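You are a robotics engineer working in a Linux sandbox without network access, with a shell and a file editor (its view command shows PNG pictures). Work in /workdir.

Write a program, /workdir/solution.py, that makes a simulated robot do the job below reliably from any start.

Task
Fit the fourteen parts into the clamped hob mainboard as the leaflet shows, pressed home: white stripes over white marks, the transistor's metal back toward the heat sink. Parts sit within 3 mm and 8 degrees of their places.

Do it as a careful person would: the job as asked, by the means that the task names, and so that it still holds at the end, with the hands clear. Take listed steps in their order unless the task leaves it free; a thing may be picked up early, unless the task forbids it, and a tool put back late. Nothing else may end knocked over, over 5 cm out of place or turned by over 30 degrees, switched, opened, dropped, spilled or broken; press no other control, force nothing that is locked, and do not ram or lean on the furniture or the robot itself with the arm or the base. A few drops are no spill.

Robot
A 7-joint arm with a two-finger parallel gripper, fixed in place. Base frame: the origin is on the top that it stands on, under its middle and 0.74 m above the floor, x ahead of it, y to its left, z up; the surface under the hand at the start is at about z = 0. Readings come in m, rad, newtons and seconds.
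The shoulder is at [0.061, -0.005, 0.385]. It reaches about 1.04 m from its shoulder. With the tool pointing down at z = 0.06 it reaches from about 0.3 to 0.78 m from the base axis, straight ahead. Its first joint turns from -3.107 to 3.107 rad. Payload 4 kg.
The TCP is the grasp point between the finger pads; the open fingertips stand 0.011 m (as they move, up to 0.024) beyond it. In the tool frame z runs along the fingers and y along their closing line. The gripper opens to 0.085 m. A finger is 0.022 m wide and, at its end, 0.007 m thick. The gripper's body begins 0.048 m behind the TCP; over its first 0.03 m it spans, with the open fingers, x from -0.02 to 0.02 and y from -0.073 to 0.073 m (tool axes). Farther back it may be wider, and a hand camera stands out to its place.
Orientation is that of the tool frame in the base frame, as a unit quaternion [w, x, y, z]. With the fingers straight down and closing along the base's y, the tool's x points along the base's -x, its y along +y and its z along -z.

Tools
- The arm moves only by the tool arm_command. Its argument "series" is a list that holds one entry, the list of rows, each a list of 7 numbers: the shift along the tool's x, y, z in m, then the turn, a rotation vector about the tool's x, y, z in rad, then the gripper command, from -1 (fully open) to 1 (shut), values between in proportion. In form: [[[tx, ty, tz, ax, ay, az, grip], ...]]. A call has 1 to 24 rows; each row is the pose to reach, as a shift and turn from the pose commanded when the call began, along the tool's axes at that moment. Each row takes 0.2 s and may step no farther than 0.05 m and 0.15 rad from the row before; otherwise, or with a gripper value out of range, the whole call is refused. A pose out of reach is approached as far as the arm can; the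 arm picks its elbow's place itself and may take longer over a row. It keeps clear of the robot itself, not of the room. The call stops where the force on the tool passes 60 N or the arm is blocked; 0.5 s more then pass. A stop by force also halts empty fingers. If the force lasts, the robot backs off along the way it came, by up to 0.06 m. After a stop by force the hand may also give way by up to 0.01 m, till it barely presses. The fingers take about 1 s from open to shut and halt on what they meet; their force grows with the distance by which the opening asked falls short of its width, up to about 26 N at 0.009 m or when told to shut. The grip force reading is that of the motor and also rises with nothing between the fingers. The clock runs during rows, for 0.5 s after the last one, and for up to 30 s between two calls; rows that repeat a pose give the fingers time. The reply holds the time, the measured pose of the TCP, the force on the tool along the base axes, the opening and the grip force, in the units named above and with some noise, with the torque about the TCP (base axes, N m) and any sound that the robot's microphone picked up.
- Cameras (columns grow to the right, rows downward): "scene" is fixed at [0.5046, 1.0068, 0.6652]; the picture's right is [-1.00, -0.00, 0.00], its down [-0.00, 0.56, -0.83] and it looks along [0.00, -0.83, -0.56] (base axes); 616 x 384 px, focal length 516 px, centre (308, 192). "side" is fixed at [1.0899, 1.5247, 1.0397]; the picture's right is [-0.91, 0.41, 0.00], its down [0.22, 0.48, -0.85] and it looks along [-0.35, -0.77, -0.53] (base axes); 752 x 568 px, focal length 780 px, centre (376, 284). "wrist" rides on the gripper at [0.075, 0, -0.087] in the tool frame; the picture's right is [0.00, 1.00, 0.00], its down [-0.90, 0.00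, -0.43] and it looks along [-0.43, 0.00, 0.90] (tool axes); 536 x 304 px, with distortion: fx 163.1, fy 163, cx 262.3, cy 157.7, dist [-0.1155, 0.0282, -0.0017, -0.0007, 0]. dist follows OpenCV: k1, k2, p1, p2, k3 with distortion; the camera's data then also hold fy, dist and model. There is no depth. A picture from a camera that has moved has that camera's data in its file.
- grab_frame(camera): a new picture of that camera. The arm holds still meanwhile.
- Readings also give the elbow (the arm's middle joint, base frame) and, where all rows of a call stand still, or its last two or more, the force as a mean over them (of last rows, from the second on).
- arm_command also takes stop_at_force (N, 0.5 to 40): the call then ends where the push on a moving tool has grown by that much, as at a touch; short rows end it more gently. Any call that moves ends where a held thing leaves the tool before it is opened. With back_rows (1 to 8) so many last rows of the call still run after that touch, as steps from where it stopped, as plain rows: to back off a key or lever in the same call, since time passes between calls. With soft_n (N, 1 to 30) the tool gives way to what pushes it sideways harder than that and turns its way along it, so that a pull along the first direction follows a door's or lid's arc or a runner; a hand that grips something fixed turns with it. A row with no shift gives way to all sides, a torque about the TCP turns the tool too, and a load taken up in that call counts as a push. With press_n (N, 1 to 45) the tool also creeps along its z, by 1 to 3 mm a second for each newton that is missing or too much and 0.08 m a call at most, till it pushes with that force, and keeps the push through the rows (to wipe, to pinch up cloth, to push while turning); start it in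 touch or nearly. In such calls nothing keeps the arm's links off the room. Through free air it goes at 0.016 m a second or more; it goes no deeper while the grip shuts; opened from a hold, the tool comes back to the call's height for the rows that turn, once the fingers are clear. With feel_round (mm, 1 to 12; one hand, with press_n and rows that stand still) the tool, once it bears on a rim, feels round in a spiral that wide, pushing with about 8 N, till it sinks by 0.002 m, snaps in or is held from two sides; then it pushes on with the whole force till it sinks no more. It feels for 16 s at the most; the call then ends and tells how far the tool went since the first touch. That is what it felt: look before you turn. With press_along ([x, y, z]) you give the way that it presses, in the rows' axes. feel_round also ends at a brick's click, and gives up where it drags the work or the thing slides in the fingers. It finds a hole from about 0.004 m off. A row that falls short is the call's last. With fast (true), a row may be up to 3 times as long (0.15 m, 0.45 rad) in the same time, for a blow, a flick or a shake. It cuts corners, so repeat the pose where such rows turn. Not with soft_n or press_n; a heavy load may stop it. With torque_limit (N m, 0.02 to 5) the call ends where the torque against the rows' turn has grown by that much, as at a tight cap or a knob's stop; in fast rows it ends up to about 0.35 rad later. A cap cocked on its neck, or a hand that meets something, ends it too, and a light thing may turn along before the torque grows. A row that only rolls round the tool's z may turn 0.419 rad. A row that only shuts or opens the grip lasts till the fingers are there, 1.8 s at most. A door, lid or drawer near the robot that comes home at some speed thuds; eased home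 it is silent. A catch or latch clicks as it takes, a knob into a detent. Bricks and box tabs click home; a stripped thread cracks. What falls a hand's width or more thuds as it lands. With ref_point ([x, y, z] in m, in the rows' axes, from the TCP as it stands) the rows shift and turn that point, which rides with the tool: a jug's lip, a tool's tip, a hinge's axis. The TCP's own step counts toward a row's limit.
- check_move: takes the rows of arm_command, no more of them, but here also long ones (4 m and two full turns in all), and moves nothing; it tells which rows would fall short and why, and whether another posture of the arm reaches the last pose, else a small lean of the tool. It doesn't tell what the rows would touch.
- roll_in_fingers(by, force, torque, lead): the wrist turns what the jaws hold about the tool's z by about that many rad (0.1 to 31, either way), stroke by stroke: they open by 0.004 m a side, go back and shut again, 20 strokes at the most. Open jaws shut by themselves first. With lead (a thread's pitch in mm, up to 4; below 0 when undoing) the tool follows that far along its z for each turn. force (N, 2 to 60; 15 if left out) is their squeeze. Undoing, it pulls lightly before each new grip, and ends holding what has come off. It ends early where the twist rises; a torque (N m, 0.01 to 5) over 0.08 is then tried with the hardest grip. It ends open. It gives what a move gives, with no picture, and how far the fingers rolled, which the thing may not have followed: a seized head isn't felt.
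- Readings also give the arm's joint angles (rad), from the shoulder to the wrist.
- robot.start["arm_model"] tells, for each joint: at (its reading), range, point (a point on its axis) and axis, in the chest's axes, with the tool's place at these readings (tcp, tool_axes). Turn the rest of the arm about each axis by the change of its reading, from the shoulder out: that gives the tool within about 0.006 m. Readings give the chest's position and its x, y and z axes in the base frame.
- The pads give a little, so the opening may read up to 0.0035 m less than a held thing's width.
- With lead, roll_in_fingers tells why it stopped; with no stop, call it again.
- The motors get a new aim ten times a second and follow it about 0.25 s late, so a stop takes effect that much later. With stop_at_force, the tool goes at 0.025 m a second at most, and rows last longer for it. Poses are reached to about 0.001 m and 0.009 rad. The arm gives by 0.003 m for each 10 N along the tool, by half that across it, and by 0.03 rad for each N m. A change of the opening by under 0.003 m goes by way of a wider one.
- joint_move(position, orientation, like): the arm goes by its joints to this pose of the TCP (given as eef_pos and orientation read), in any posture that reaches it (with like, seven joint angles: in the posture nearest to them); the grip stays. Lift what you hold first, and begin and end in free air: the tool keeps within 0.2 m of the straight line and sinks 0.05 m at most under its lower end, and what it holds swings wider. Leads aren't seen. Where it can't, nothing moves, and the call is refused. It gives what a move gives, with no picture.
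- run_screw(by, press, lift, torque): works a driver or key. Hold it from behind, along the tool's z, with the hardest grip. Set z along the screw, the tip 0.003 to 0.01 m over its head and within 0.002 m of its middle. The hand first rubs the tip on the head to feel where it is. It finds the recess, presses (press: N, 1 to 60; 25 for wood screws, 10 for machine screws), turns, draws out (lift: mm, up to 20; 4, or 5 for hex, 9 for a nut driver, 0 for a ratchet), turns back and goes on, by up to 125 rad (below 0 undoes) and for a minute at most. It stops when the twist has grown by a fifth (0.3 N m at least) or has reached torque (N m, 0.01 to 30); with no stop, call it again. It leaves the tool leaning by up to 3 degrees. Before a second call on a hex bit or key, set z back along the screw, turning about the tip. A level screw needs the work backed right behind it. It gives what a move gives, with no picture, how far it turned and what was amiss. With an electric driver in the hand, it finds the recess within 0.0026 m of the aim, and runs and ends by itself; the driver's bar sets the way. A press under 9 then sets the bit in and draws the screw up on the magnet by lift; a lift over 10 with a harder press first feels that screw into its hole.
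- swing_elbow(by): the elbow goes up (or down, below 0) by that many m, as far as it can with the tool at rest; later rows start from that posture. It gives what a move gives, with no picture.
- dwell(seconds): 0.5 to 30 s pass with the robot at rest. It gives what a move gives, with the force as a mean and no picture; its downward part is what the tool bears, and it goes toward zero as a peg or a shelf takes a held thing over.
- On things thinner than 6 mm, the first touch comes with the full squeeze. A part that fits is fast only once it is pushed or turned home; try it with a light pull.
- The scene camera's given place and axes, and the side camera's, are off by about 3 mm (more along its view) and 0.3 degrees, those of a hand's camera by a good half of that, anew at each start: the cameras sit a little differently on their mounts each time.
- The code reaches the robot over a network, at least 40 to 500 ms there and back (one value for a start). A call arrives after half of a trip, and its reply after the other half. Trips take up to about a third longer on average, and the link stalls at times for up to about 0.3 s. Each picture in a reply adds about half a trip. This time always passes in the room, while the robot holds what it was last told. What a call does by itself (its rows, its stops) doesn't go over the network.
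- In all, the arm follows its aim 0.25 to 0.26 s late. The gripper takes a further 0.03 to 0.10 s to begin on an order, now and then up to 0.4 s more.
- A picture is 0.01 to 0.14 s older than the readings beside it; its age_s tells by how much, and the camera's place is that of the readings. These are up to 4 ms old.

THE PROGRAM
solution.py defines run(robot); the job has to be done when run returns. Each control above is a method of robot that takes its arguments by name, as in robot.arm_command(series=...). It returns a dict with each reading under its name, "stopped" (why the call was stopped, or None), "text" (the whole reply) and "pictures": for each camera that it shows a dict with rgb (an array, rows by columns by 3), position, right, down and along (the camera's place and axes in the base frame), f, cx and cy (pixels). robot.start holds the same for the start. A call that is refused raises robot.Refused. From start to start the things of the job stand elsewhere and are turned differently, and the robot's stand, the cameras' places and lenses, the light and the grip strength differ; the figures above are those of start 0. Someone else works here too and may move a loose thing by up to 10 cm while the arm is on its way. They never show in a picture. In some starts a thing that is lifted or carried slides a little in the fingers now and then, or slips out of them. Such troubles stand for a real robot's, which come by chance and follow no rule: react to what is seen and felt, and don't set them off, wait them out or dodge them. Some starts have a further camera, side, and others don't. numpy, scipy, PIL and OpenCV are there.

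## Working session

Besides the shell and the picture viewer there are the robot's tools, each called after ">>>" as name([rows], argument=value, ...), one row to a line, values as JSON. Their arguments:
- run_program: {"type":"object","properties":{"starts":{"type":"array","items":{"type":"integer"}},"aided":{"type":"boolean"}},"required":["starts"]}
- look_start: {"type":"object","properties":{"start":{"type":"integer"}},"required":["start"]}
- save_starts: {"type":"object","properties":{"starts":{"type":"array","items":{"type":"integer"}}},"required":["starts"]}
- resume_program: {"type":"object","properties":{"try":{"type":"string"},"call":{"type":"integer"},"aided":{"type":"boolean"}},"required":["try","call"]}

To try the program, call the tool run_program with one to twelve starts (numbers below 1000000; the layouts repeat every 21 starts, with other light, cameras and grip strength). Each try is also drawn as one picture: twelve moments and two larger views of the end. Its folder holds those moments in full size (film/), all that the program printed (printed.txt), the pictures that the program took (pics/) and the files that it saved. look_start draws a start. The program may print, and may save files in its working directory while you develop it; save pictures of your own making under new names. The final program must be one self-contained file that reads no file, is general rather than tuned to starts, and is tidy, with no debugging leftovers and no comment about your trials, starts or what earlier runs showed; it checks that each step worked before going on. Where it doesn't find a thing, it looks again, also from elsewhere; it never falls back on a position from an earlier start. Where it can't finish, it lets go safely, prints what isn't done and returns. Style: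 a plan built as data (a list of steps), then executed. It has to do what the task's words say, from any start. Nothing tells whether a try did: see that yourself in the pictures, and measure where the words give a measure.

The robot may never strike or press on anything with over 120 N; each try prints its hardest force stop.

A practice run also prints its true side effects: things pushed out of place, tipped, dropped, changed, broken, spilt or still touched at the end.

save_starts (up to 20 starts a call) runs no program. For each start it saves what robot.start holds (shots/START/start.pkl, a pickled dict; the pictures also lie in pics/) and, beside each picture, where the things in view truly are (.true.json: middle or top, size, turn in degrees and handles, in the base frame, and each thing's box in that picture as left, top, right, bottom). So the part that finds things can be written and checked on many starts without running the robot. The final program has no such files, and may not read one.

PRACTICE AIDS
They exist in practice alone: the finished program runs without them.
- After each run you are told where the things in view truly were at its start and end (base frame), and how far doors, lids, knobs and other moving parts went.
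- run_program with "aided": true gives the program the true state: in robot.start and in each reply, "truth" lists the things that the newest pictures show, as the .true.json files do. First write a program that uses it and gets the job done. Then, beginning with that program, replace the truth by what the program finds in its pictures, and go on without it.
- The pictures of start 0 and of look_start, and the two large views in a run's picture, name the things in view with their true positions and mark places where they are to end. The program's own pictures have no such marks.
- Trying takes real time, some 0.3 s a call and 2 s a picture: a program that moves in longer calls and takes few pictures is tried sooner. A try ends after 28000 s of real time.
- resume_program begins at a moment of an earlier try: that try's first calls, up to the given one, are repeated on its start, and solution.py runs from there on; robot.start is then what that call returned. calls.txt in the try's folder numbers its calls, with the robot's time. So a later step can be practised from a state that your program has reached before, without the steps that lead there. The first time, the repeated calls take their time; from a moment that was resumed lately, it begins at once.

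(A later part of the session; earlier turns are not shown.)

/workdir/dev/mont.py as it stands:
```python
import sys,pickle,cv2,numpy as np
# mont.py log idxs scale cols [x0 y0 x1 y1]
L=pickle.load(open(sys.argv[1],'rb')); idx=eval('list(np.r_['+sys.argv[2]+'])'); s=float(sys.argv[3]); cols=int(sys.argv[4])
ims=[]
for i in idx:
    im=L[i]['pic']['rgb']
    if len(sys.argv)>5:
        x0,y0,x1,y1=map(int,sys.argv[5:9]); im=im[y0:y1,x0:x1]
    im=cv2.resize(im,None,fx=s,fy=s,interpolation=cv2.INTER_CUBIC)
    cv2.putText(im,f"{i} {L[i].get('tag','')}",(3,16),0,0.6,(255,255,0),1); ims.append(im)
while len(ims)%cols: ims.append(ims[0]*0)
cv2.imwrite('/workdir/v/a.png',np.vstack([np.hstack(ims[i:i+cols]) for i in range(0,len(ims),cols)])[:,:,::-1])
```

View /workdir/runs/007_start0/film.png

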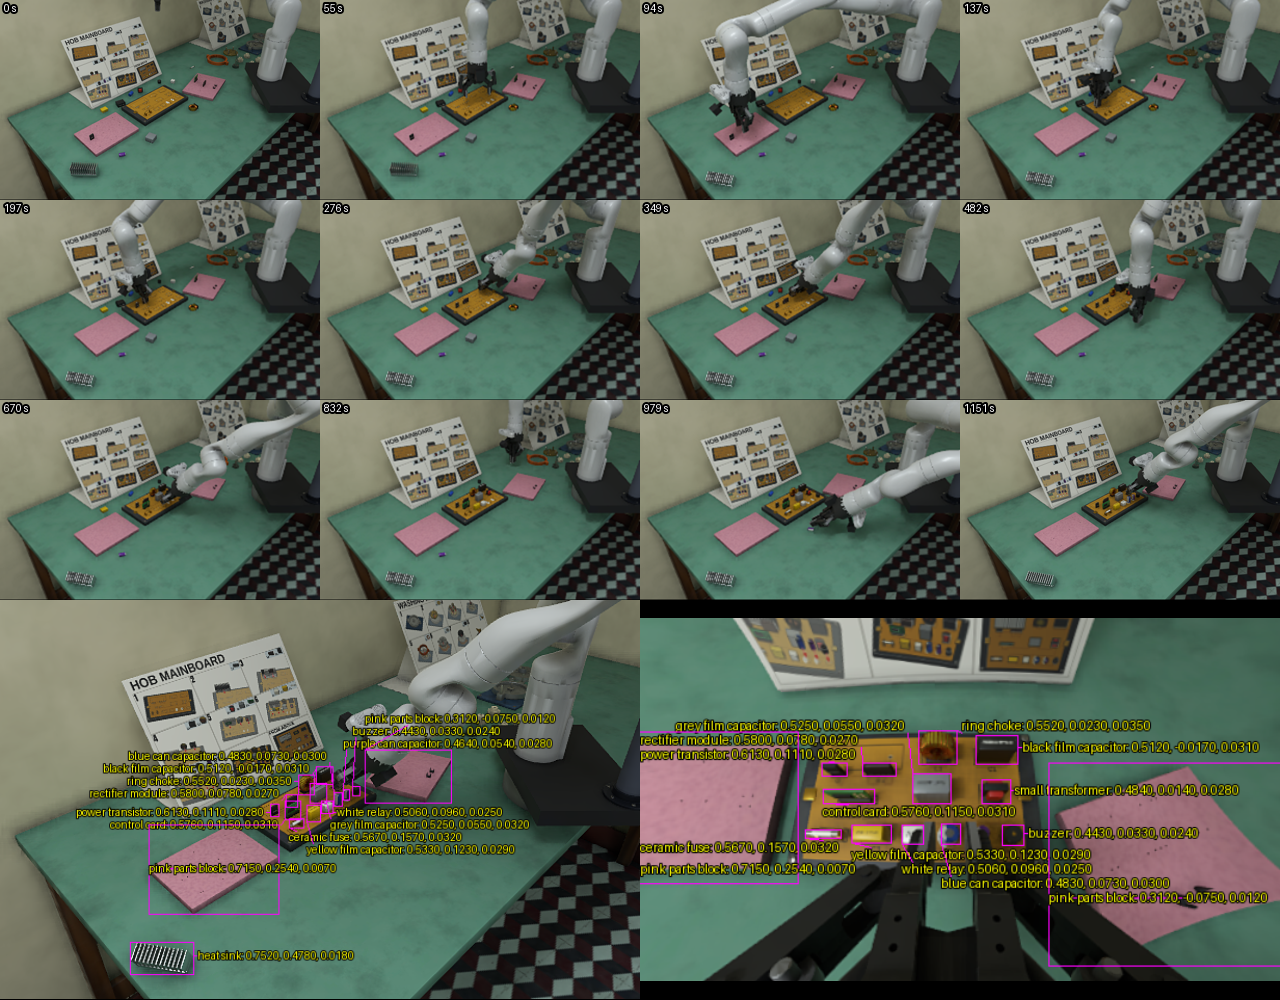

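```bash
cd /workdir; f(){ grep -vE "^GO|^time:|^(eef|orient|force|wrist|width|grasp|joint)|ease|go failed|jump|side sc" runs/007_start$1/printed.txt | sed 's/np.float64//g' | cut -c1-118; }; f 0 | sed -n '/== fuse/,$p' | grep -v "stage\|lifted\|down\|press16\|back"; echo; f 18 | grep -v "stage to\|lifted\|down\|back\|at grasp"; grep -o "stopped in row.*" runs/007_start18/printed.txt | cut -c1-150 | sort | uniq -c
```

```text
 798.8 ===== fuse
 798.8   check failed [ 0.302  1.33   0.838  1.117  2.037 -1.751 -0.201] [-0.7572  0.9317 -0.      1.8343 -0.      0.6
 817.9   direct ((5.09), (4.09), (0.0063), 0, array([0.   , 0.   , 0.026])) 0.05 {'name': 'ceramic fuse', 'centre': [0
 828.0   at grasp True [-0.3     0.1     0.0681] [-0.2 -0.4 -0.1]
 829.6   shut 0.0064 0.0063 24.5 [0.6 0.3 0.1] [-0.2     0.1     0.0681]
 841.8   above [ 0.1 -0.3  9.1] F [0.5 0.8 0.3] w 0.0064 |  []
 844.3   touch [0.9 0.2 6.3] F [-0.1 -0.8  1.3] w 0.0064 |  []
 847.3   press6 [0.6 0.3 6.2] F [ 2.1 -2.1  4.2] w 0.0064 |  []
 849.4   press10 [0.5 0.3 6.2] F [ 4.  -2.6  9.1] w 0.0064 |  []
 853.5   press25 [0.5 0.3 6.1] F [ 8.1 -4.9 24. ] w 0.0064 |  []
 859.1   pull [0.4 0.5 8.7] F [-0.1 -0.5  1.2] w 0.0064 |  []
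 863.6   RESULT fuse [-0.5  0.2 11.6] yaw -180 tilt 1
 863.6 ===== buzzer
 876.4   direct ((10.67), (2.76), (0.016), 0, array([0.    , 0.    , 0.0262])) 2.15 {'name': 'buzzer', 'centre': [0.52
 889.0   at grasp True [ 0.1    -0.4     0.2343] [ 0.4 -0.3  0.2]
 890.6   shut 0.0155 0.016 26.1 [0.6 0.3 0.3] [ 0.1    -0.5     0.2343]
 900.4   above [-0.2  0.2  8.9] F [-0.1  0.6 -0.3] w 0.0155 |  []
 902.5   touch [-0.5  0.3  6.6] F [ 0.1 -0.4 -0.1] w 0.0155 |  []
 905.5   press6 [-1.   0.2  3.1] F [ 1.1 -1.1  5.2] w 0.0155 |  []
 907.5   press10 [-0.8  0.1 -0.3] F [ 0.5 -1.8 10.6] w 0.0155 |  ['heard:snap']
 911.7   press25 [-0.7  0.4 -1.6] F [ 4.9 -3.1 23.9] w 0.0155 |  []
 914.7   pull [-0.6  0.5 -0.9] F [-2.5 -1.3 -4.3] w 0.0155 |  []
 919.1   RESULT buzzer [-0.2 -0.2 -0.3] yaw -360 tilt 1
 919.1 ===== purple can
 932.0   direct None 0.02 {'name': 'purple can capacitor', 'centre': [0.642, 0.364, 0.006], 'size': [0.012, 0.012, 0.0
 943.8   at grasp True [-0.0978  0.1235 -0.3016] [ 0.9 -0.5  0.3]
 945.4   shut 0.0118 0.012 25.9 [0.7 0.7 0.7] [-0.0978  0.1235 -0.2016]
 971.8   direct ((7.61), (1.57), (0.012), -50, array([0.    , 0.0195, 0.029 ])) 0.12 {'name': 'purple can capacitor', 
 986.7   at grasp True [-0.0121  0.1299 -0.3574] [-0.1  0.1  0.4]
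 988.4   shut 0.0123 0.012 25.6 [0.2 0.5 0.5] [ 0.0879  0.3299 -0.0574]
1002.6   above [-0.3 -0.1  9.1] F [ 0.1  0.1 -0.3] w 0.0123 |  []
1005.3   touch [-0.3 -0.1  5.4] F [-0.3  0.1  0.3] w 0.0123 |  []
1008.5   press6 [-0.4  0.1  4.7] F [ 0.2 -0.9  5.8] w 0.0123 |  []
1011.0   feel [-0.7  0.2 -0.3] F [-1.2 -1.3  0.7] w 0.0123 |  ['heard:snap']
1013.1   press10 [-0.8  0.4 -0.6] F [ 2.4 -1.1 10.5] w 0.0123 |  []
1017.3   press25 [-1.1  0.8 -3.9] F [ 3.2 -0.4 23. ] w 0.0123 |  []
1021.7   pull [-1.   0.2 -3.2] F [-0.7  1.  -5.3] w 0.0123 |  []
1026.3   RESULT purple can [-0.9 -0.1  0.2] yaw -360 tilt 1
1026.3 ===== blue can
1044.8   direct None 0.04 {'name': 'blue can capacitor', 'centre': [0.654, -0.007, 0.007], 'size': [0.015, 0.015, 0.03
1061.1   at grasp True [-0.158  -0.3603  0.5188] [-0.8 -0.3 -0.7]
1062.8   shut 0.015 0.015 25.1 [ 0.6 -0.4  0.2] [-0.058   0.5397  0.4188]
1064.5   check failed [ 0.208  1.098  0.436  1.285 -0.504  0.867 -1.578] [0.486  0.885  0.     1.8768 0.     0.3797 2.
1080.2   check failed [-0.108  1.171 -0.988  1.866 -1.852 -0.932 -1.887] [ 0.4902  0.8734 -0.      2.056  -0.      0.2
1080.2   check failed [-0.108  1.171 -0.988  1.866 -1.852 -0.932 -1.887] [ 0.1802  0.9282 -0.4405  2.056  -2.084  -0.4
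1080.2   check failed [-0.108  1.171 -0.988  1.866 -1.852 -0.932 -1.887] [ 0.8001  0.9282  0.4405  2.056   2.084  -0.4
1097.7   direct ((7.98), (2.05), (0.015), -50, array([ 0.    , -0.0184,  0.0313])) 0.08 {'name': 'blue can capacitor',
1108.6   at grasp True [0.2759 0.1474 0.2225] [ 1.   0.8 -1.2]
1110.3   shut 0.0146 0.015 25.8 [-0.4 -0.1  0.4] [0.1759 0.1474 0.1225]
1127.5   above [ 0.4 -0.3  8.5] F [-0.6 -0.1 -0.6] w 0.0146 |  []
1129.9   touch [-0.3 -1.4  5.9] F [-0.4  0.8  0.4] w 0.0146 |  []
1132.9   press6 [-0.1 -1.3  4.5] F [-1.4 -2.8  5.6] w 0.0146 |  []
1135.3   feel [-0.3 -1.4 -0.3] F [-0.2 -0.4  0.7] w 0.0146 |  ['heard:snap']
1137.5   press10 [-0.3 -1.6 -0.5] F [-0.  -1.6  9.9] w 0.0146 |  []
1141.6   press25 [-0.5 -0.7 -1.2] F [ 0.5 -1.3 23.5] w 0.0146 |  []
1145.9   pull [-0.3  0.2 -0.7] F [-1.4  4.2 -4.3] w 0.0146 |  []
1150.7   RESULT blue can [ 0.3 -0.1  0.2] yaw -360 tilt 0



......................................................................................................................

MODE 0
  25.1   check failed [-1.508  0.951 -0.817  2.018  1.126  0.717  1.637] [-0.7871  0.7105 -0.      2.1659 -0.      0.2
  25.1   check failed [-1.508  0.951 -0.817  2.018  1.126  0.717  1.637] [-0.1685  0.9437  0.9188  2.1659  1.8869 -0.7
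  25.1   check failed [-1.508  0.951 -0.817  2.018  1.126  0.717  1.637] [-1.4058  0.9437 -0.9188  2.1659 -1.8869 -0.7
   view 12 [-0.1702 -0.0274] [0.2064 0.228 ]
   view 19 [ 0.0599 -0.0147] [0.2999 0.1311]
   view 13 [-0.1133  0.0388] [0.1384 0.069 ]
   view 15 [0.1255 0.0699] [0.2751 0.1994]
board [ 0.2798 -0.2816  0.0248  3.1442] [-0.001   0.0108 -0.0038  0.0574  0.004   0.0012]
  44.8 ===== heat sink
  56.6   direct ((12.26), (4.26), (0.028), 0, array([0.    , 0.    , 0.0306])) 3.48 {'name': 'heat sink', 'centre': [0
  70.4   shut 0.028 0.028 39.7 [ 0.2 -0.8  3.7] [ 1.    -1.6    2.765]
  82.4   above [0.7 0.4 9.6] F [-0.7 -0.6 -1.1] w 0.028 |  []
  85.8   touch [-0.1  0.1  1.1] F [0.5 0.1 0.5] w 0.028 |  []
 103.9   feel [1.  0.3 0.8] F [2.6 1.7 8. ] w 0.028 |  []
 107.0   pull [ 0.7 -2.2  2.9] F [ 0.1  0.1 -1.1] w 0.028 |  []
 111.8   RESULT heat sink [-25.1   3.7  -0.8] yaw -360 tilt 17
 111.8 ===== transistor
 118.1   direct ((11.46), (3.46), (0.016), 0, array([ 0.    , -0.007 ,  0.0262])) 0.46 {'name': 'power transistor', 'c
 130.1   shut 0.0161 0.016 39.8 [-0.4  0.2 -0.6] [-0.4314  0.1084  0.5343]
 141.8   above [ 0.1 -0.7  9.6] F [ 0.2 -0.4  0.4] w 0.0161 |  []
 144.8   touch [0.3 0.4 2.9] F [0.2 0.2 0.4] w 0.0161 |  []
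 148.7   feel [ 0.2  0.5 -4.6] F [-0.3  0.3  2.7] w 0.0161 |  ['heard:snap']
 151.8   pull [ 0.1  0.3 -3.3] F [-1.8  0.7 -4.1] w 0.0161 |  []
 156.5   RESULT transistor [-0.1  0.7 -3.3] yaw 0 tilt 0
 156.5 ===== rectifier
 162.5   direct ((9.5), (2.37), (0.03), -15, array([ 0.    , -0.0052,  0.0329])) 0.11 {'name': 'rectifier module', 'ce
 173.4   shut 0.0298 0.03 39.3 [-0.3 -1.1  0.3] [-0.217  0.059  0.171]
 185.5   above [0.2 0.  9.2] F [ 0.1 -0.7 -0.2] w 0.0298 |  []
 188.9   touch [-0.   0.3  1.9] F [-0.1  0.2 -0.9] w 0.0298 |  []
 194.5   feel [-0.3  0.4 -4.9] F [ 0.5 -0.2  0.1] w 0.0298 |  ['heard:snap']
 197.6   pull [-0.3  0.4 -4.9] F [-0.7  0.7 -6. ] w 0.0298 |  []
 202.0   RESULT rectifier [-0.1  0.5 -4.8] yaw 0 tilt 1
 202.0 ===== black capacitor
 209.8   direct None 0.02 {'name': 'black film capacitor', 'centre': [-0.168, -0.214, 0.009], 'size': [0.036, 0.017, 0
 226.4   shut 0.0281 0.028 39.6 [-0.1 -0.7 -0.2] [0.0686 0.212  0.065 ]
 252.1   direct ((9.2), (3.28), (0.036000000000000004), -50, array([0.    , 0.0165, 0.029 ])) 0.08 {'name': 'black fil
 267.0   shut 0.0359 0.036000000000000004 39.7 [0.  0.  0.5] [ 0.3333  0.1045 -0.0101]
 283.2   above [ 0.4 -0.3  9.5] F [ 0.3  0.5 -0.7] w 0.0359 |  []
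 286.8   touch [0.3 0.1 1. ] F [-0.2 -0.8  0.5] w 0.0359 |  []
 304.9   feel [0.7 0.5 1. ] F [-0.7  2.4  8.3] w 0.0359 |  []
 308.0   pull [ 0.5 -2.   3. ] F [-0.3 -0.2  0. ] w 0.0359 |  []
 312.4   RESULT black capacitor [ 0.9 -1.8  1.2] yaw 0 tilt 180
 312.4 ===== ring choke
 320.1   direct None 0.07 {'name': 'ring choke', 'centre': [0.358, -0.099, 0.008], 'size': [0.033, 0.016, 0.042], 'yaw
 334.1   shut 0.042 0.036000000000000004 38.4 [0.2 0.1 0.5] [ 0.0926  0.0294 -0.2216]
 337.0   no staging
 337.0 ===== transformer
 343.0   direct ((11.77), (4.04), (0.021), -15, array([ 0.    , -0.0026,  0.028 ])) 0.46 {'name': 'small transformer',
 357.0   shut 0.0208 0.021 39.9 [ 0.2 -0.2  0.4] [ 0.1812 -0.2719 -0.6402]
 374.0   above [0.4 0.1 8.6] F [-0.  -0.5 -0.2] w 0.0208 |  []
 377.0   touch [-0.1  0.8  2.9] F [-0.5  0.1 -0.3] w 0.0208 |  []
 381.2   feel [-0.1  0.9 -4.2] F [-0.5  0.7 -0.1] w 0.0208 |  ['heard:snap']
 384.3   pull [-0.1  0.9 -3.8] F [-0.5  0.5 -4.5] w 0.0208 |  []
 388.9   RESULT transformer [-0.2  0.2 -4.3] yaw -180 tilt 0
 388.9 ===== grey capacitor
 396.4   direct ((8.13), (2.31), (0.032), -50, array([0.    , 0.0227, 0.0311])) 0.11 {'name': 'grey film capacitor', '
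 414.0   shut 0.0319 0.032 40.1 [-0.6 -0.3  0. ] [-0.4302 -0.3665  0.1389]
 415.7   check failed [-0.525  1.101 -0.054  2.08  -2.62   0.88   0.08 ] [-1.4125  1.1183 -0.3882  1.4875  0.0675  1.2
 431.2   above [0.2 0.3 9.1] F [-0.6  0.5 -0.8] w 0.0319 |  []
 434.6   touch [0.3 0.5 1.8] F [ 0.9 -0.   0.5] w 0.0319 |  []
 452.6   feel [1.7 0.9 1.6] F [-0.5  0.5  7.2] w 0.0319 |  []
 457.0   pull [3.1 0.2 3.6] F [ 0.4 -0.4  0.1] w 0.0319 |  []
 461.7   RESULT grey capacitor [2.8 0.4 1.2] yaw -360 tilt 180
 461.7 ===== control card
 474.4   direct ((11.37), (3.92), (0.04), -15, array([0.    , 0.0013, 0.0266])) 0.22 {'name': 'control card', 'centre'
 486.1   shut 0.0398 0.04 38.5 [ 0.  -0.4 -0.3] [-0.2454 -0.299  -0.0858]
 498.5   above [0.5 0.2 9.2] F [ 0.4 -0.1 -0.7] w 0.0398 |  []
 501.9   touch [0.3 0.  1.7] F [-1.1 -0.3 -0.6] w 0.0398 |  []
 506.1   feel [ 0.3  0.  -5.3] F [ 0.1 -0.4  1. ] w 0.0398 |  ['heard:snap']
 510.5   pull [ 0.3  0.  -4.7] F [-1.   0.1 -5.2] w 0.0398 |  []
 514.9   RESULT control card [-0.2  0.6 -3.8] yaw 0 tilt 1
 514.9 ===== relay
 521.5   direct None 0.04 {'name': 'white relay', 'centre': [0.046, -0.413, 0.008], 'size': [0.019, 0.016, 0.022], 'ya
 541.5   shut 0.022 0.016 39.5 [ 0.3  0.2 -0.9] [ 0.242  -0.316  -0.3657]
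 544.4   no staging
 544.4 ===== yellow capacitor
 549.9   direct None 0.02 {'name': 'yellow film capacitor', 'centre': [0.387, -0.403, 0.007], 'size': [0.027, 0.013, 0
 569.2   shut 0.027 0.027 40.0 [ 0.   0.3 -0.7] [ 0.3735  0.0632 -1.1037]
 590.6   direct ((8.85), (2.76), (0.027), -50, array([0.    , 0.0187, 0.0271])) 0.1 {'name': 'yellow film capacitor', 
 604.9   shut 0.0269 0.027 39.8 [ 1.  -0.2  0.4] [0.0021 0.4878 0.2107]
 620.6   above [0.4 0.3 9.1] F [ 0.4 -0.5  0.1] w 0.0269 |  []
 624.4   touch [-0.1  0.2  0.6] F [ 0.1 -0.  -0.7] w 0.0269 |  []
 628.2   feel [-0.6  1.3 -5.1] F [ 0.8 -0.3  1.2] w 0.0269 |  ['heard:snap']
 631.4   pull [-0.5  1.2 -4.6] F [ 0.4  0.1 -5.1] w 0.0269 |  []
 636.0   RESULT yellow capacitor [-0.3  0.5 -3.8] yaw 0 tilt 1
 636.0 ===== fuse
 647.2   direct ((5.01), (4.09), (0.0063), 0, array([0.   , 0.   , 0.026])) 0.04 {'name': 'ceramic fuse', 'centre': [0
 656.0   shut 0.0065 0.0063 37.9 [-0.2 -0.2  0.7] [-0.2     0.1     0.1681]
 669.5   above [-0.3  0.4  8.6] F [-0.6  1.5 -0.3] w 0.0065 |  []
 672.7   touch [0.9 0.9 1.7] F [ 0.4  1.7 -0.4] w 0.0065 |  []
 675.7   press6 [0.4 0.9 1.6] F [2.2 1.7 7.7] w 0.0065 |  []
 677.8   press10 [0.4 0.9 1.6] F [ 2.5  1.5 10.9] w 0.0065 |  []
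 679.9   press16 [0.1 0.7 1.7] F [ 3.3  0.7 15.4] w 0.0065 |  []
 682.0   press25 [0.1 0.7 1.6] F [ 4.2 -1.  23.6] w 0.0065 |  []
 685.1   pull [-0.3 -0.4  3.8] F [ 0.2  0.5 -0.5] w 0.0065 |  []
 689.5   RESULT fuse [-0.3  0.7  7. ] yaw 0 tilt 2
 689.5 ===== buzzer
 703.6   direct ((9.95), (2.76), (0.016), 0, array([0.    , 0.    , 0.0262])) 1.31 {'name': 'buzzer', 'centre': [-0.06
 722.3   shut 0.0155 0.016 40.2 [0.2 0.1 0. ] [ 0.3     0.6    -0.1657]
 737.4   above [0.1 0.  8.9] F [-0.1 -0.2  0.3] w 0.0155 |  []
 740.8   touch [0.  0.2 2.4] F [-0.7  0.2 -0.6] w 0.0155 |  []
 744.9   feel [-0.3  0.3 -4.7] F [0.6 0.7 1.1] w 0.0155 |  ['heard:snap']
 748.1   pull [-0.3  0.3 -4.3] F [-0.6 -0.3 -5.3] w 0.0155 |  []
 752.8   RESULT buzzer [-0.3  0.2 -3.8] yaw 0 tilt 1
 752.8 ===== purple can
 759.7   direct None 0.03 {'name': 'purple can capacitor', 'centre': [0.518, -0.381, 0.006], 'size': [0.012, 0.012, 0.
 776.5   shut 0.0121 0.012 39.6 [-1.2 -0.2 -0.1] [ 0.2314 -0.212   0.4984]
 778.2   check failed [-0.571  1.077  0.26   1.276 -0.316  0.829 -1.543] [-0.2361  0.8442  0.      2.0595 -0.      0.2
 793.0   check failed [-0.895  1.18  -1.038  2.039 -1.733 -0.937 -2.395] [-0.236   0.9132  0.      1.8823  0.      0.6
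 807.7   direct None 0.01 {'name': 'purple can capacitor', 'centre': [0.438, -0.093, 0.006], 'size': [0.012, 0.012, 0.
 807.7   no staging
 807.7 ===== blue can
 818.3   direct ((8.01), (2.3), (0.015), -50, array([0.    , 0.0177, 0.0305])) 0.04 {'name': 'blue can capacitor', 'ce
 834.7   shut 0.0147 0.015 39.6 [ 0.4 -0.1 -0.2] [ 0.4163 -0.3962  0.6653]
 836.4   check failed [-2.539  1.18  -0.14   2.32  -2.124  0.892  0.497] [-1.4356  1.07   -0.3977  1.6787  0.0718  1.0
 849.0   above [-0.  -0.   9.2] F [ 0.7  0.1 -0.2] w 0.0147 |  []
 852.6   touch [-0.3  0.8  0.2] F [0.5 0.3 0.1] w 0.0147 |  []
 856.6   feel [-0.2  1.3 -4.5] F [-0.6  0.3  0.4] w 0.0147 |  ['heard:snap']
 859.7   pull [-0.2  1.1 -4. ] F [-0.4  0.8 -5.6] w 0.0147 |  []
 864.3   RESULT blue can [-0.3  0.4 -4.3] yaw 0 tilt 1



......................................................................................................................
      7 stopped in row 3: it sank and bears again, or is held from two sides; the commanded pose is now the measured one
      2 stopped in row 4: the force on the tool changed by as much as was asked; the commanded pose now lies on the row's line, as far along as the tool got [
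      1 stopped in row 5: the force on the tool changed by as much as was asked; the commanded pose now lies on the row's line, as far along as the tool got [
```

```bash
cd /workdir; cat > dev/tags.py <<'EOF'
import sys,pickle
L=pickle.load(open(sys.argv[1],'rb'))
print(' | '.join(f"{i} {d['tag']}" for i,d in enumerate(L) if len(sys.argv)<3 or any(k in d['tag'] for k in sys.argv[2:])))
EOF
python dev/tags.py runs/007_start0/log.pkl fuse; python dev/tags.py runs/007_start18/log.pkl cal b0 heat;python dev/mont.py runs/007_start18/log.pkl 0:12 1 3; cp v/a.png v/b.png; i=$(python dev/tags.py runs/007_start0/log.pkl fuse | cut -d' ' -f1); python dev/mont.py runs/007_start0/log.pkl $((i+3)):$((i+7)),-1,-2 3.5 3 188 110 338 230;  python dev/mont.py runs/007_start0/log.pkl $((i+3)):$((i+7)),-1,-2 1.1 3
```

```text
82 fuse look | 83 fuse hover | 84 fuse lifted | 85 fuse above | 86 fuse touch | 87 fuse pressed | 88 fuse released
0 b0 | 1 cal | 2 cal | 3 cal | 4 cal | 5 heat sink look | 6 heat sink hover | 7 heat sink lifted | 8 heat sink above | 9 heat sink touch | 10 heat sink pressed | 11 heat sink released
```

View /workdir/v/b.png

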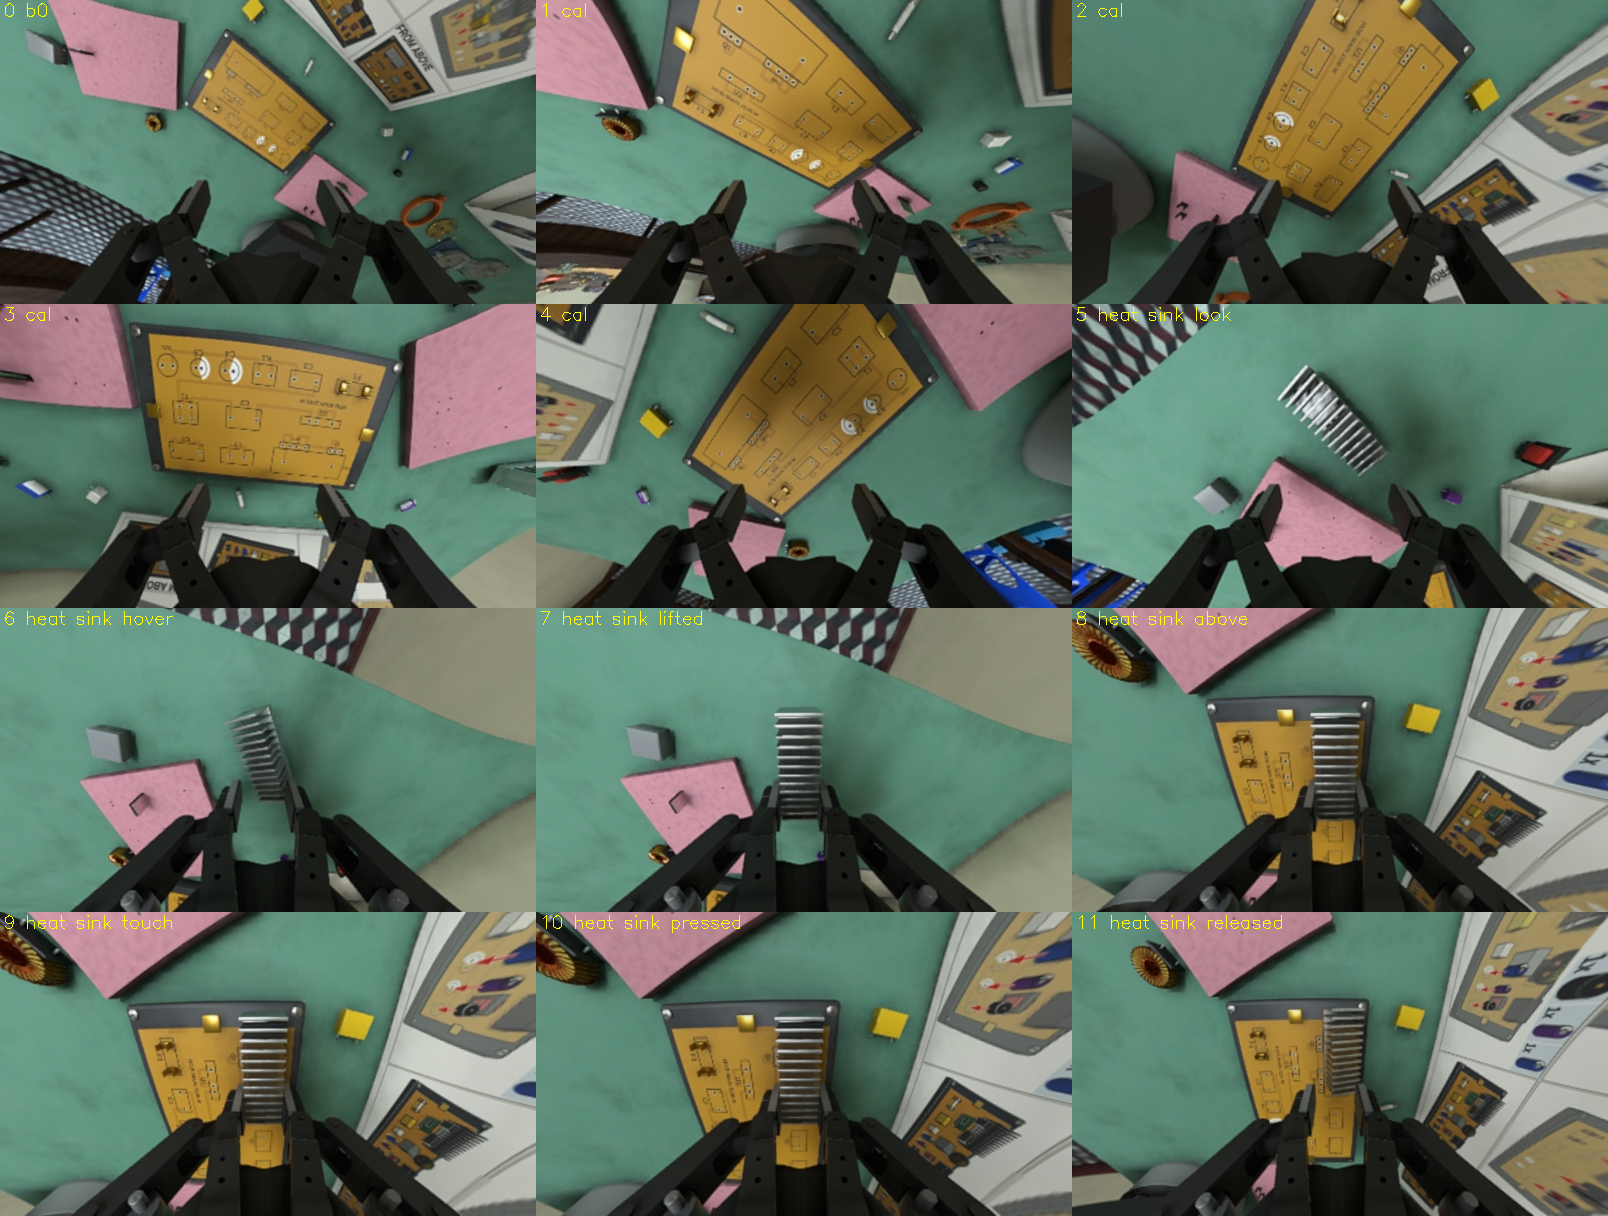

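View /workdir/v/a.png

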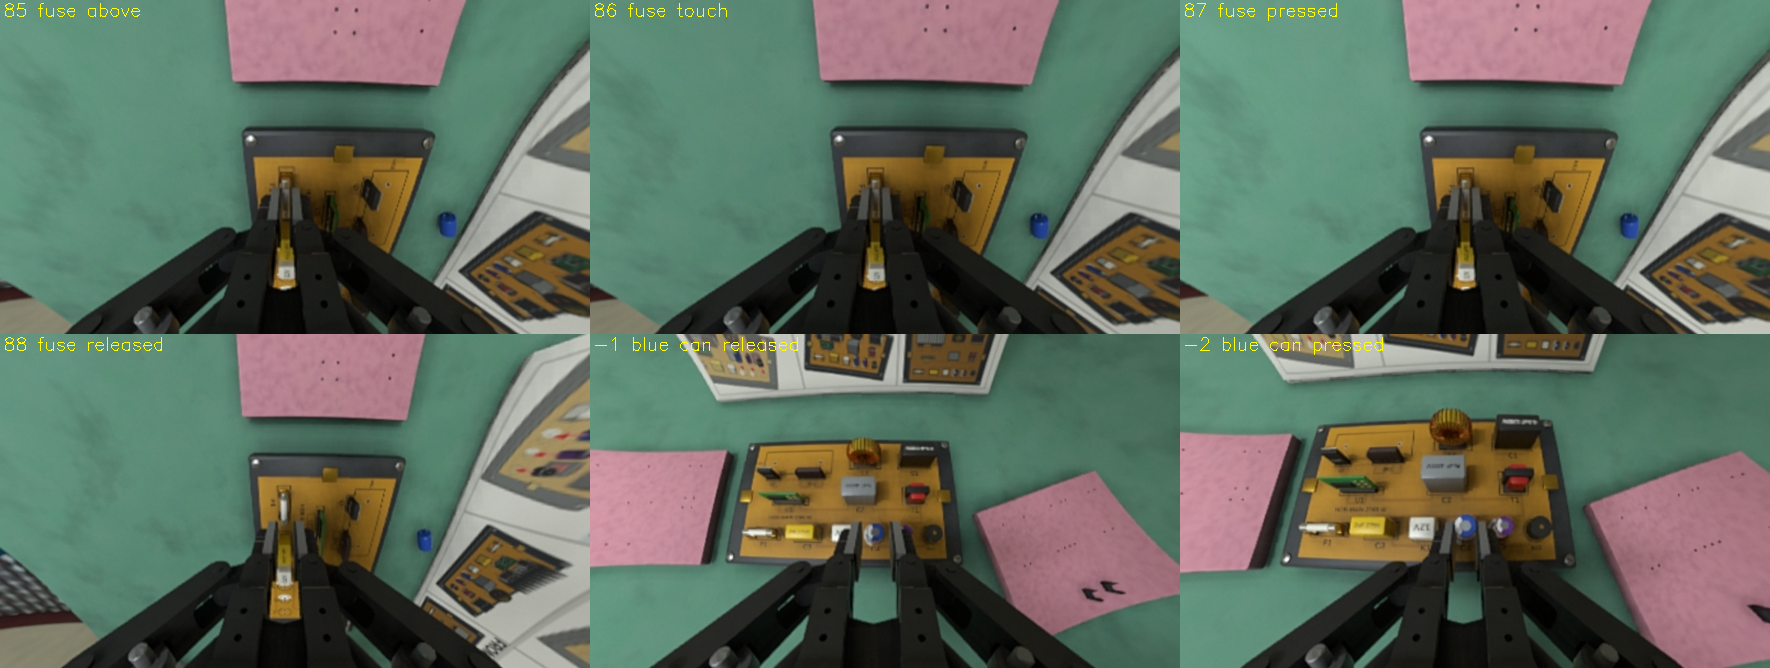

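```bash
cd /workdir; grep -E "^GO|check failed|jump" runs/007_start0/printed.txt | sed 's/  */ /g' | cut -c1-260 | sed -n '1,12p;52,110p' | cut -c1-230; grep -h jump runs/007_*/printed.txt | awk '{print $3}' | sort | uniq -c
```

```text
 0.0 check failed [ 0.127 0.557 0.782 1.405 -0.393 1.339 -2.473] [ 0.1835 0.5861 -0. 1.6643 -0. 0.8913 0.0002] would fall short: row 21, 22, 23, 24 (row 21: joint 6, 7 at its end (1 is at the shoulder); short by 0.007 m and 2.234 
 11.1 jump True
GO 2 True [ 0.18 0.59 -0.01 1.66 0.01 0.9 -0.01] [ 0.18 0.59 -0. 1.66 -0. 0.89 0. ] [ 0.17 0.58 -0.01 1.67 0. 0.88 -0. ] [0.0008 0.0058]
GO 8 True [ 0.17 0.58 -0.01 1.67 0. 0.88 -0. ] [ 0.15 0.79 0. 1.88 -0. 0.47 0.04] [ 0.13 0.79 -0.01 1.88 0.01 0.47 0.03] [0.0009 0.0047]
GO 21 True [ 0.13 0.79 -0.01 1.88 0.01 0.47 0.03] [ 0.06 0.85 0. 1.72 -0. 0.58 1.62] [-0.2 0.9 -0.4 1.71 0.54 0.64 1.18] [0.0005 0.0028]
GO 15 True [-0.19 0.9 -0.4 1.71 0.54 0.64 1.18] [-0.15 0.94 -0.44 1.57 0.53 0.75 2.26] [-0.28 1.03 -0.68 1.56 0.8 0.84 2.08] [0.0007 0.0059]
 32.7 check failed [-0.276 1.03 -0.677 1.557 0.798 0.845 2.075] [ 0.2408 0.8414 0. 1.7307 -0. 0.5695 -1.5571] would fall short: row 19, 20, 21, 22, 23, 24 (row 19: joint 7 at its end (1 is at the shoulder); short by 0.001 m and 1.
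 48.0 jump True
GO 6 True [ 0.26 0.64 0.03 1.67 -0.02 0.83 -1.54] [ 0.24 0.84 0. 1.73 -0. 0.57 -1.56] [ 0.25 0.84 0.03 1.74 -0.05 0.56 -1.51] [0.003 0.0041]
GO 18 True [ 0.25 0.84 0.03 1.74 -0.05 0.56 -1.51] [ 0.66 1.33 -0. 0.74 0.19 0.81 -0.6 ] [ 0.6 1.34 -0.19 0.74 0.43 0.83 -0.7 ] [0.0022 0.0043]
GO 38 True [ 0.6 1.34 -0.19 0.74 0.43 0.83 -0.7 ] [ 0.7 1.34 -0. 0.68 0.5 0.78 2.11] [ 0.58 1.38 -0.45 0.67 1.02 0.9 1.94] [0.0018 0.0011]
GO 30 True [ 0.58 1.36 -0.45 0.67 1. 0.91 1.96] [ 0.4 1.36 -0. 0.55 -0. 1.23 -0. ] [ 0.31 1.39 -0.41 0.55 0.42 1.25 -0.12] [0.0014 0.0054]
GO 19 True [-0.36 0.8 0.01 2.15 -0.02 0.48 0.02] [-0.37 0.77 0. 2.31 -0. 0.06 1.47] [-0.42 0.77 -0.07 2.31 0.68 0.07 0.79] [0.0012 0.0049]
GO 16 True [-0.44 0.75 -0.09 2.32 0.69 0.09 0.79] [ 0.22 0.94 -0. 1.56 -0. 0.64 0.57] [ 0.09 0.95 -0.21 1.56 0.28 0.65 0.35] [0.001 0.0079]
GO 14 True [ 0.1 0.92 -0.21 1.56 0.27 0.68 0.34] [-0.29 0.86 -0. 2.13 -0. 0.15 -0. ] [-0.29 0.89 0. 2.13 -0.01 0.12 0.02] [0.0123 0.0036]
 636.7 jump True
GO 8 True [-0.28 0.44 0.01 2.07 -0.01 0.62 0.01] [-0.29 0.86 -0. 2.13 -0. 0.15 -0. ] [-0.29 0.86 0. 2.13 -0.02 0.15 0.02] [0.001 0.003]
GO 20 True [-0.29 0.86 0. 2.13 -0.02 0.15 0.02] [-0.89 1.15 -0. 1.8 -1.03 0.96 -0.22] [-1.01 1.16 -0.17 1.8 -0.89 0.84 -0.32] [0.0005 0.0015]
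GO 27 True [-1.01 1.15 -0.17 1.8 -0.89 0.85 -0.33] [ 0.7 0.97 0. 2.06 -1.63 -0.7 0.18] [ 1.27 1.17 0.84 2.08 -0.53 0.12 -1.1 ] [0.0011 0.004 ]
GO 20 True [ 1.29 1.15 0.87 2.09 -0.53 0.14 -1.09] [ 0.16 1.18 -0. 0.95 -0. 1.01 0. ] [ 0.25 1.22 0.25 0.93 -0.28 1.03 0.15] [0.0142 0.0156]
 701.0 jump True
GO 7 True [ 0.16 1.01 0. 0.88 -0.01 1.25 0. ] [ 0.16 1.18 -0. 0.95 -0. 1.01 0. ] [ 0.16 1.18 0.01 0.95 -0. 1.01 0. ] [0.0008 0.0063]
GO 31 True [ 0.16 1.18 0.01 0.95 -0. 1.01 0. ] [ 0.16 1.35 0. 0.61 -0. 1.19 2.16] [ 0.07 1.38 -0.38 0.59 0.41 1.22 2.03] [0.0009 0.0065]
GO 33 True [ 0.06 1.37 -0.39 0.6 0.4 1.22 2.04] [ 0.51 0.93 0. 1.74 0. 0.47 -0.81] [ 0.65 0.94 0.21 1.75 -0.35 0.49 -0.51] [0.0018 0.007 ]
GO 10 True [ 0.65 0.92 0.22 1.75 -0.34 0.52 -0.51] [ 0.51 0.9 0. 1.92 -0. 0.32 -0. ] [ 0.52 0.9 0.02 1.93 -0.03 0.31 0.02] [0.0013 0.0075]
GO 25 True [ 0.52 0.9 0.02 1.93 -0.03 0.31 0.02] [ 1.06 1.14 0. 2.09 1.86 0.89 -0.11] [ 1.53 1.26 0.62 2.11 1.98 0.32 -0.46] [0.0011 0.0054]
GO 30 True [ 1.52 1.24 0.62 2.12 1.99 0.32 -0.46] [-0.05 1.23 -0. 1.08 -0.45 1.4 2.62] [ 0.3 1.35 0.85 1.12 2.01 -1.74 -0.18] [0.0021 0.0039]
 798.8 check failed [ 0.302 1.33 0.838 1.117 2.037 -1.751 -0.201] [-0.7572 0.9317 -0. 1.8343 -0. 0.6755 -0. ] would fall short: row 12, 13, 14, 15 (row 12: joint 2, 4 at its end (1 is at the shoulder); short by 0.015 m and 0.087 r
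 814.2 jump True
GO 7 True [-0.76 0.61 0. 1.8 0. 1.03 0. ] [-0.76 0.93 -0. 1.83 -0. 0.68 -0. ] [-0.76 0.93 0.01 1.83 -0.01 0.68 0.02] [0.0021 0.0055]
GO 21 True [-0.76 0.93 0.01 1.84 -0.01 0.68 0.02] [-0.76 0.85 0. 2.02 -0. 0.28 1.53] [-0.94 0.87 -0.25 2. 0.62 0.34 0.95] [0.0005 0.0073]
GO 22 True [-0.95 0.86 -0.26 2.01 0.61 0.35 0.96] [ 0.3 0.94 0. 1.55 -0. 0.65 0.49] [ 0.14 0.96 -0.26 1.55 0.34 0.67 0.22] [0.0016 0.0075]
GO 16 True [ 0.14 0.93 -0.27 1.54 0.34 0.72 0.24] [-0.23 0.89 0. 1.93 -0. 0.32 -0. ] [-0.26 0.92 -0.04 1.93 0.08 0.28 -0.06] [0.0155 0.0156]
 872.4 jump True
GO 8 True [-0.23 0.55 0. 1.87 0. 0.73 0. ] [-0.23 0.89 0. 1.93 -0. 0.32 -0. ] [-0.23 0.89 0. 1.94 -0. 0.32 0. ] [0.002 0.0065]
GO 24 True [-0.23 0.88 0. 1.94 -0. 0.32 0. ] [-0.23 0.9 0. 1.75 -0. 0.49 -1.71] [ 0.03 0.94 0.42 1.77 -0.65 0.57 -1.16] [0.001 0.0089]
GO 16 True [ 0.04 0.93 0.43 1.76 -0.63 0.6 -1.17] [ 0.08 0.78 0. 2.07 -0. 0.29 -0.87] [ 0.17 0.78 0.13 2.08 -0.31 0.29 -0.57] [0.0013 0.0087]
GO 16 True [ 0.18 0.75 0.14 2.07 -0.3 0.34 -0.57] [ 0.56 1.19 -0. 1.05 -0. 0.9 0. ] [ 0.52 1.21 -0.08 1.04 0.09 0.9 -0.05] [0.0078 0.002 ]
 928.1 jump True
GO 8 True [ 0.55 0.96 -0.01 0.99 0. 1.19 -0. ] [ 0.56 1.19 -0. 1.05 -0. 0.9 0. ] [ 0.55 1.19 -0.01 1.04 0.01 0.9 -0. ] [0.0012 0. ]
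GO 5 True [ 0.55 1.19 -0.01 1.05 0.01 0.9 -0. ] [ 0.56 1.3 -0. 0.71 0. 1.13 -0.3 ] [ 0.57 1.3 0.06 0.71 -0.06 1.14 -0.27] [0.0008 0.0041]
GO 35 True [ 0.57 1.29 0.06 0.71 -0.06 1.14 -0.28] [ 0.51 0.93 -0. 1.74 -0. 0.47 2.37] [ 0.21 1. -0.48 1.73 0.75 0.6 1.74] [0.0003 0.0036]
GO 26 True [ 0.2 0.98 -0.49 1.73 0.74 0.62 1.75] [ 0.51 0.9 0. 1.92 -0. 0.31 -0. ] [ 0.54 0.9 0.04 1.92 -0.1 0.32 0.09] [0.0015 0.0041]
GO 26 True [ 0.54 0.9 0.04 1.92 -0.1 0.32 0.09] [ 1.05 1.14 0. 2.12 1.91 0.91 -0.14] [ 1.84 1.6 1.12 2.14 1.04 -0.36 0.29] [0.0007 0.0035]
GO 24 True [ 1.83 1.58 1.11 2.15 1.04 -0.34 0.31] [-0.38 1.16 -0.38 1.38 -0.06 1.21 2.52] [-0.44 1.2 -0.5 1.36 0.05 1.21 2.43] [0.0007 0.0025]
GO 37 True [-0.44 1.2 -0.51 1.35 0.05 1.24 2.42] [-0.01 1.21 0. 1. -0. 1.24 -0. ] [ 0.11 1.22 0.28 1.03 -0.27 1.22 0.15] [0.0093 0.0152]
1040.8 jump True
GO 8 True [-0.01 1. 0. 0.95 -0. 1.49 0. ] [-0.01 1.21 0. 1. -0. 1.24 -0. ] [-0. 1.21 0.01 1. -0. 1.23 0. ] [0.0016 0.0088]
GO 25 True [-0. 1.21 0.01 1. -0. 1.23 0. ] [-0.01 1.08 0. 1.27 -0. 0.79 -1.91] [ 0.2 1.1 0.42 1.29 -0.51 0.86 -1.56] [0.0011 0.0064]
1064.5 check failed [ 0.208 1.098 0.436 1.285 -0.504 0.867 -1.578] [0.486 0.885 0. 1.8768 0. 0.3797 2.3066] would fall short: row 16, 17, 18, 19, 20, 21, 22 (row 16: joint 7 at its end (1 is at the shoulder); short by 0.003 m and 
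GO 26 True [ 0.21 1.1 0.44 1.28 -0.5 0.87 -1.58] [-0.03 1.08 -0.82 1.88 -1.97 -0.77 -1.83] [-0.1 1.2 -0.98 1.86 -1.82 -0.93 -1.91] [0.0024 0.0077]
1080.2 check failed [-0.108 1.171 -0.988 1.866 -1.852 -0.932 -1.887] [ 0.4902 0.8734 -0. 2.056 -0. 0.2122 -0. ] would fall short: row 19, 20, 21, 22, 23, 24 (row 19: joint 5, 7 at its end (1 is at the shoulder); short by 0.001 m a
1080.2 check failed [-0.108 1.171 -0.988 1.866 -1.852 -0.932 -1.887] [ 0.1802 0.9282 -0.4405 2.056 -2.084 -0.4026 2.1551] would fall short: row 18, 19, 20, 21, 22, 23, 24 (row 18: joint 5, 7 at its end (1 is at the shoulder); shor
1080.2 check failed [-0.108 1.171 -0.988 1.866 -1.852 -0.932 -1.887] [ 0.8001 0.9282 0.4405 2.056 2.084 -0.4026 -2.1551] would fall short: row 9, 10, 11, 12, 13, 14, 15, 19, 20, 21, 22, 23, 24 (row 9: joint 4 at its end (1 is at t
1093.5 jump True
GO 8 True [ 0.48 0.48 -0.01 2. 0.01 0.66 -0. ] [ 0.49 0.87 -0. 2.06 -0. 0.21 -0. ] [ 0.49 0.87 -0. 2.06 0.01 0.21 -0.01] [0.0015 0.0021]
GO 25 True [ 0.49 0.87 -0. 2.06 0.01 0.21 -0.01] [ 1.11 1.14 -0. 2.17 1.82 0.9 -0.22] [ 1.54 1.24 0.57 2.18 1.95 0.36 -0.51] [0.0005 0.0038]
GO 37 True [ 1.54 1.23 0.57 2.2 1.95 0.35 -0.5 ] [ 1.24 1.15 0.77 2.16 0.62 0.02 -2.24] [ 1.25 1.13 0.78 2.18 0.43 0.02 -2.05] [0.0012 0.0032]
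     38 True
```

```bash
cd /workdir; python - <<'EOF'
import pickle,cv2,numpy as np
ims=[]
for i in range(0,40,2):
    s=pickle.load(open(f'shots/{i+(i%4==2)}/start.pkl','rb')); im=s['pictures']['wrist']['rgb'].copy()
    ims.append(cv2.resize(im,None,fx=0.75,fy=0.75,interpolation=cv2.INTER_AREA))
    w=s['pictures']['wrist']
    from scipy.spatial.transform import Rotation as Rot
    q=s['orientation']; R=Rot.from_quat([*q[1:],q[0]]).as_matrix()
    if i<20: print(i,np.round(R.T@(w['position']-np.array(s['eef_pos'])),4),np.round(R.T@w['along'],3),np.round(R.T@w['right'],3),round(w['f'],1),w['cx'],w['cy'],w['dist'])
cv2.imwrite('v/a.png',np.vstack([np.hstack(ims[k:k+4]) for k in range(0,20,4)])[:,:,::-1])
EOF
```

```text
0 [ 0.0755 -0.     -0.0878] [-0.43  -0.001  0.903] [-0.001  1.     0.001] 163.1 262.3 157.7 [-0.1155  0.0282 -0.0017 -0.0007  0.    ]
2 [ 0.0754  0.0003 -0.0876] [-0.43  -0.     0.903] [-0.001  1.    -0.   ] 163.1 262.3 157.7 [-0.1155  0.0282 -0.0017 -0.0007  0.    ]
4 [ 0.0756  0.0002 -0.0881] [-0.43   0.001  0.903] [-0.001  1.    -0.001] 163.1 262.3 157.7 [-0.1155  0.0282 -0.0017 -0.0007  0.    ]
6 [ 0.0747 -0.0002 -0.088 ] [-0.432  0.002  0.902] [ 0.002  1.    -0.001] 163.1 262.3 157.7 [-0.1155  0.0282 -0.0017 -0.0007  0.    ]
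8 [ 0.0758  0.     -0.0881] [-0.431  0.     0.902] [0.001 1.    0.   ] 163.1 262.3 157.7 [-0.1155  0.0282 -0.0017 -0.0007  0.    ]
10 [ 0.0757 -0.0003 -0.0879] [-0.431  0.001  0.902] [-0.     1.    -0.001] 163.1 262.3 157.7 [-0.1155  0.0282 -0.0017 -0.0007  0.    ]
12 [ 0.0747 -0.0002 -0.0877] [-0.43  -0.001  0.903] [-0.002  1.     0.   ] 163.1 262.3 157.7 [-0.1155  0.0282 -0.0017 -0.0007  0.    ]
14 [ 0.0752 -0.0006 -0.0877] [-0.431 -0.002  0.902] [-0.001  1.     0.002] 163.1 262.3 157.7 [-0.1155  0.0282 -0.0017 -0.0007  0.    ]
16 [ 0.0754 -0.0003 -0.0879] [-0.431  0.002  0.902] [ 0.002  1.    -0.001] 163.1 262.3 157.7 [-0.1155  0.0282 -0.0017 -0.0007  0.    ]
18 [ 0.0744  0.0004 -0.0879] [-0.431  0.001  0.902] [ 0.     1.    -0.001] 163.1 262.3 157.7 [-0.1155  0.0282 -0.0017 -0.0007  0.    ]
```

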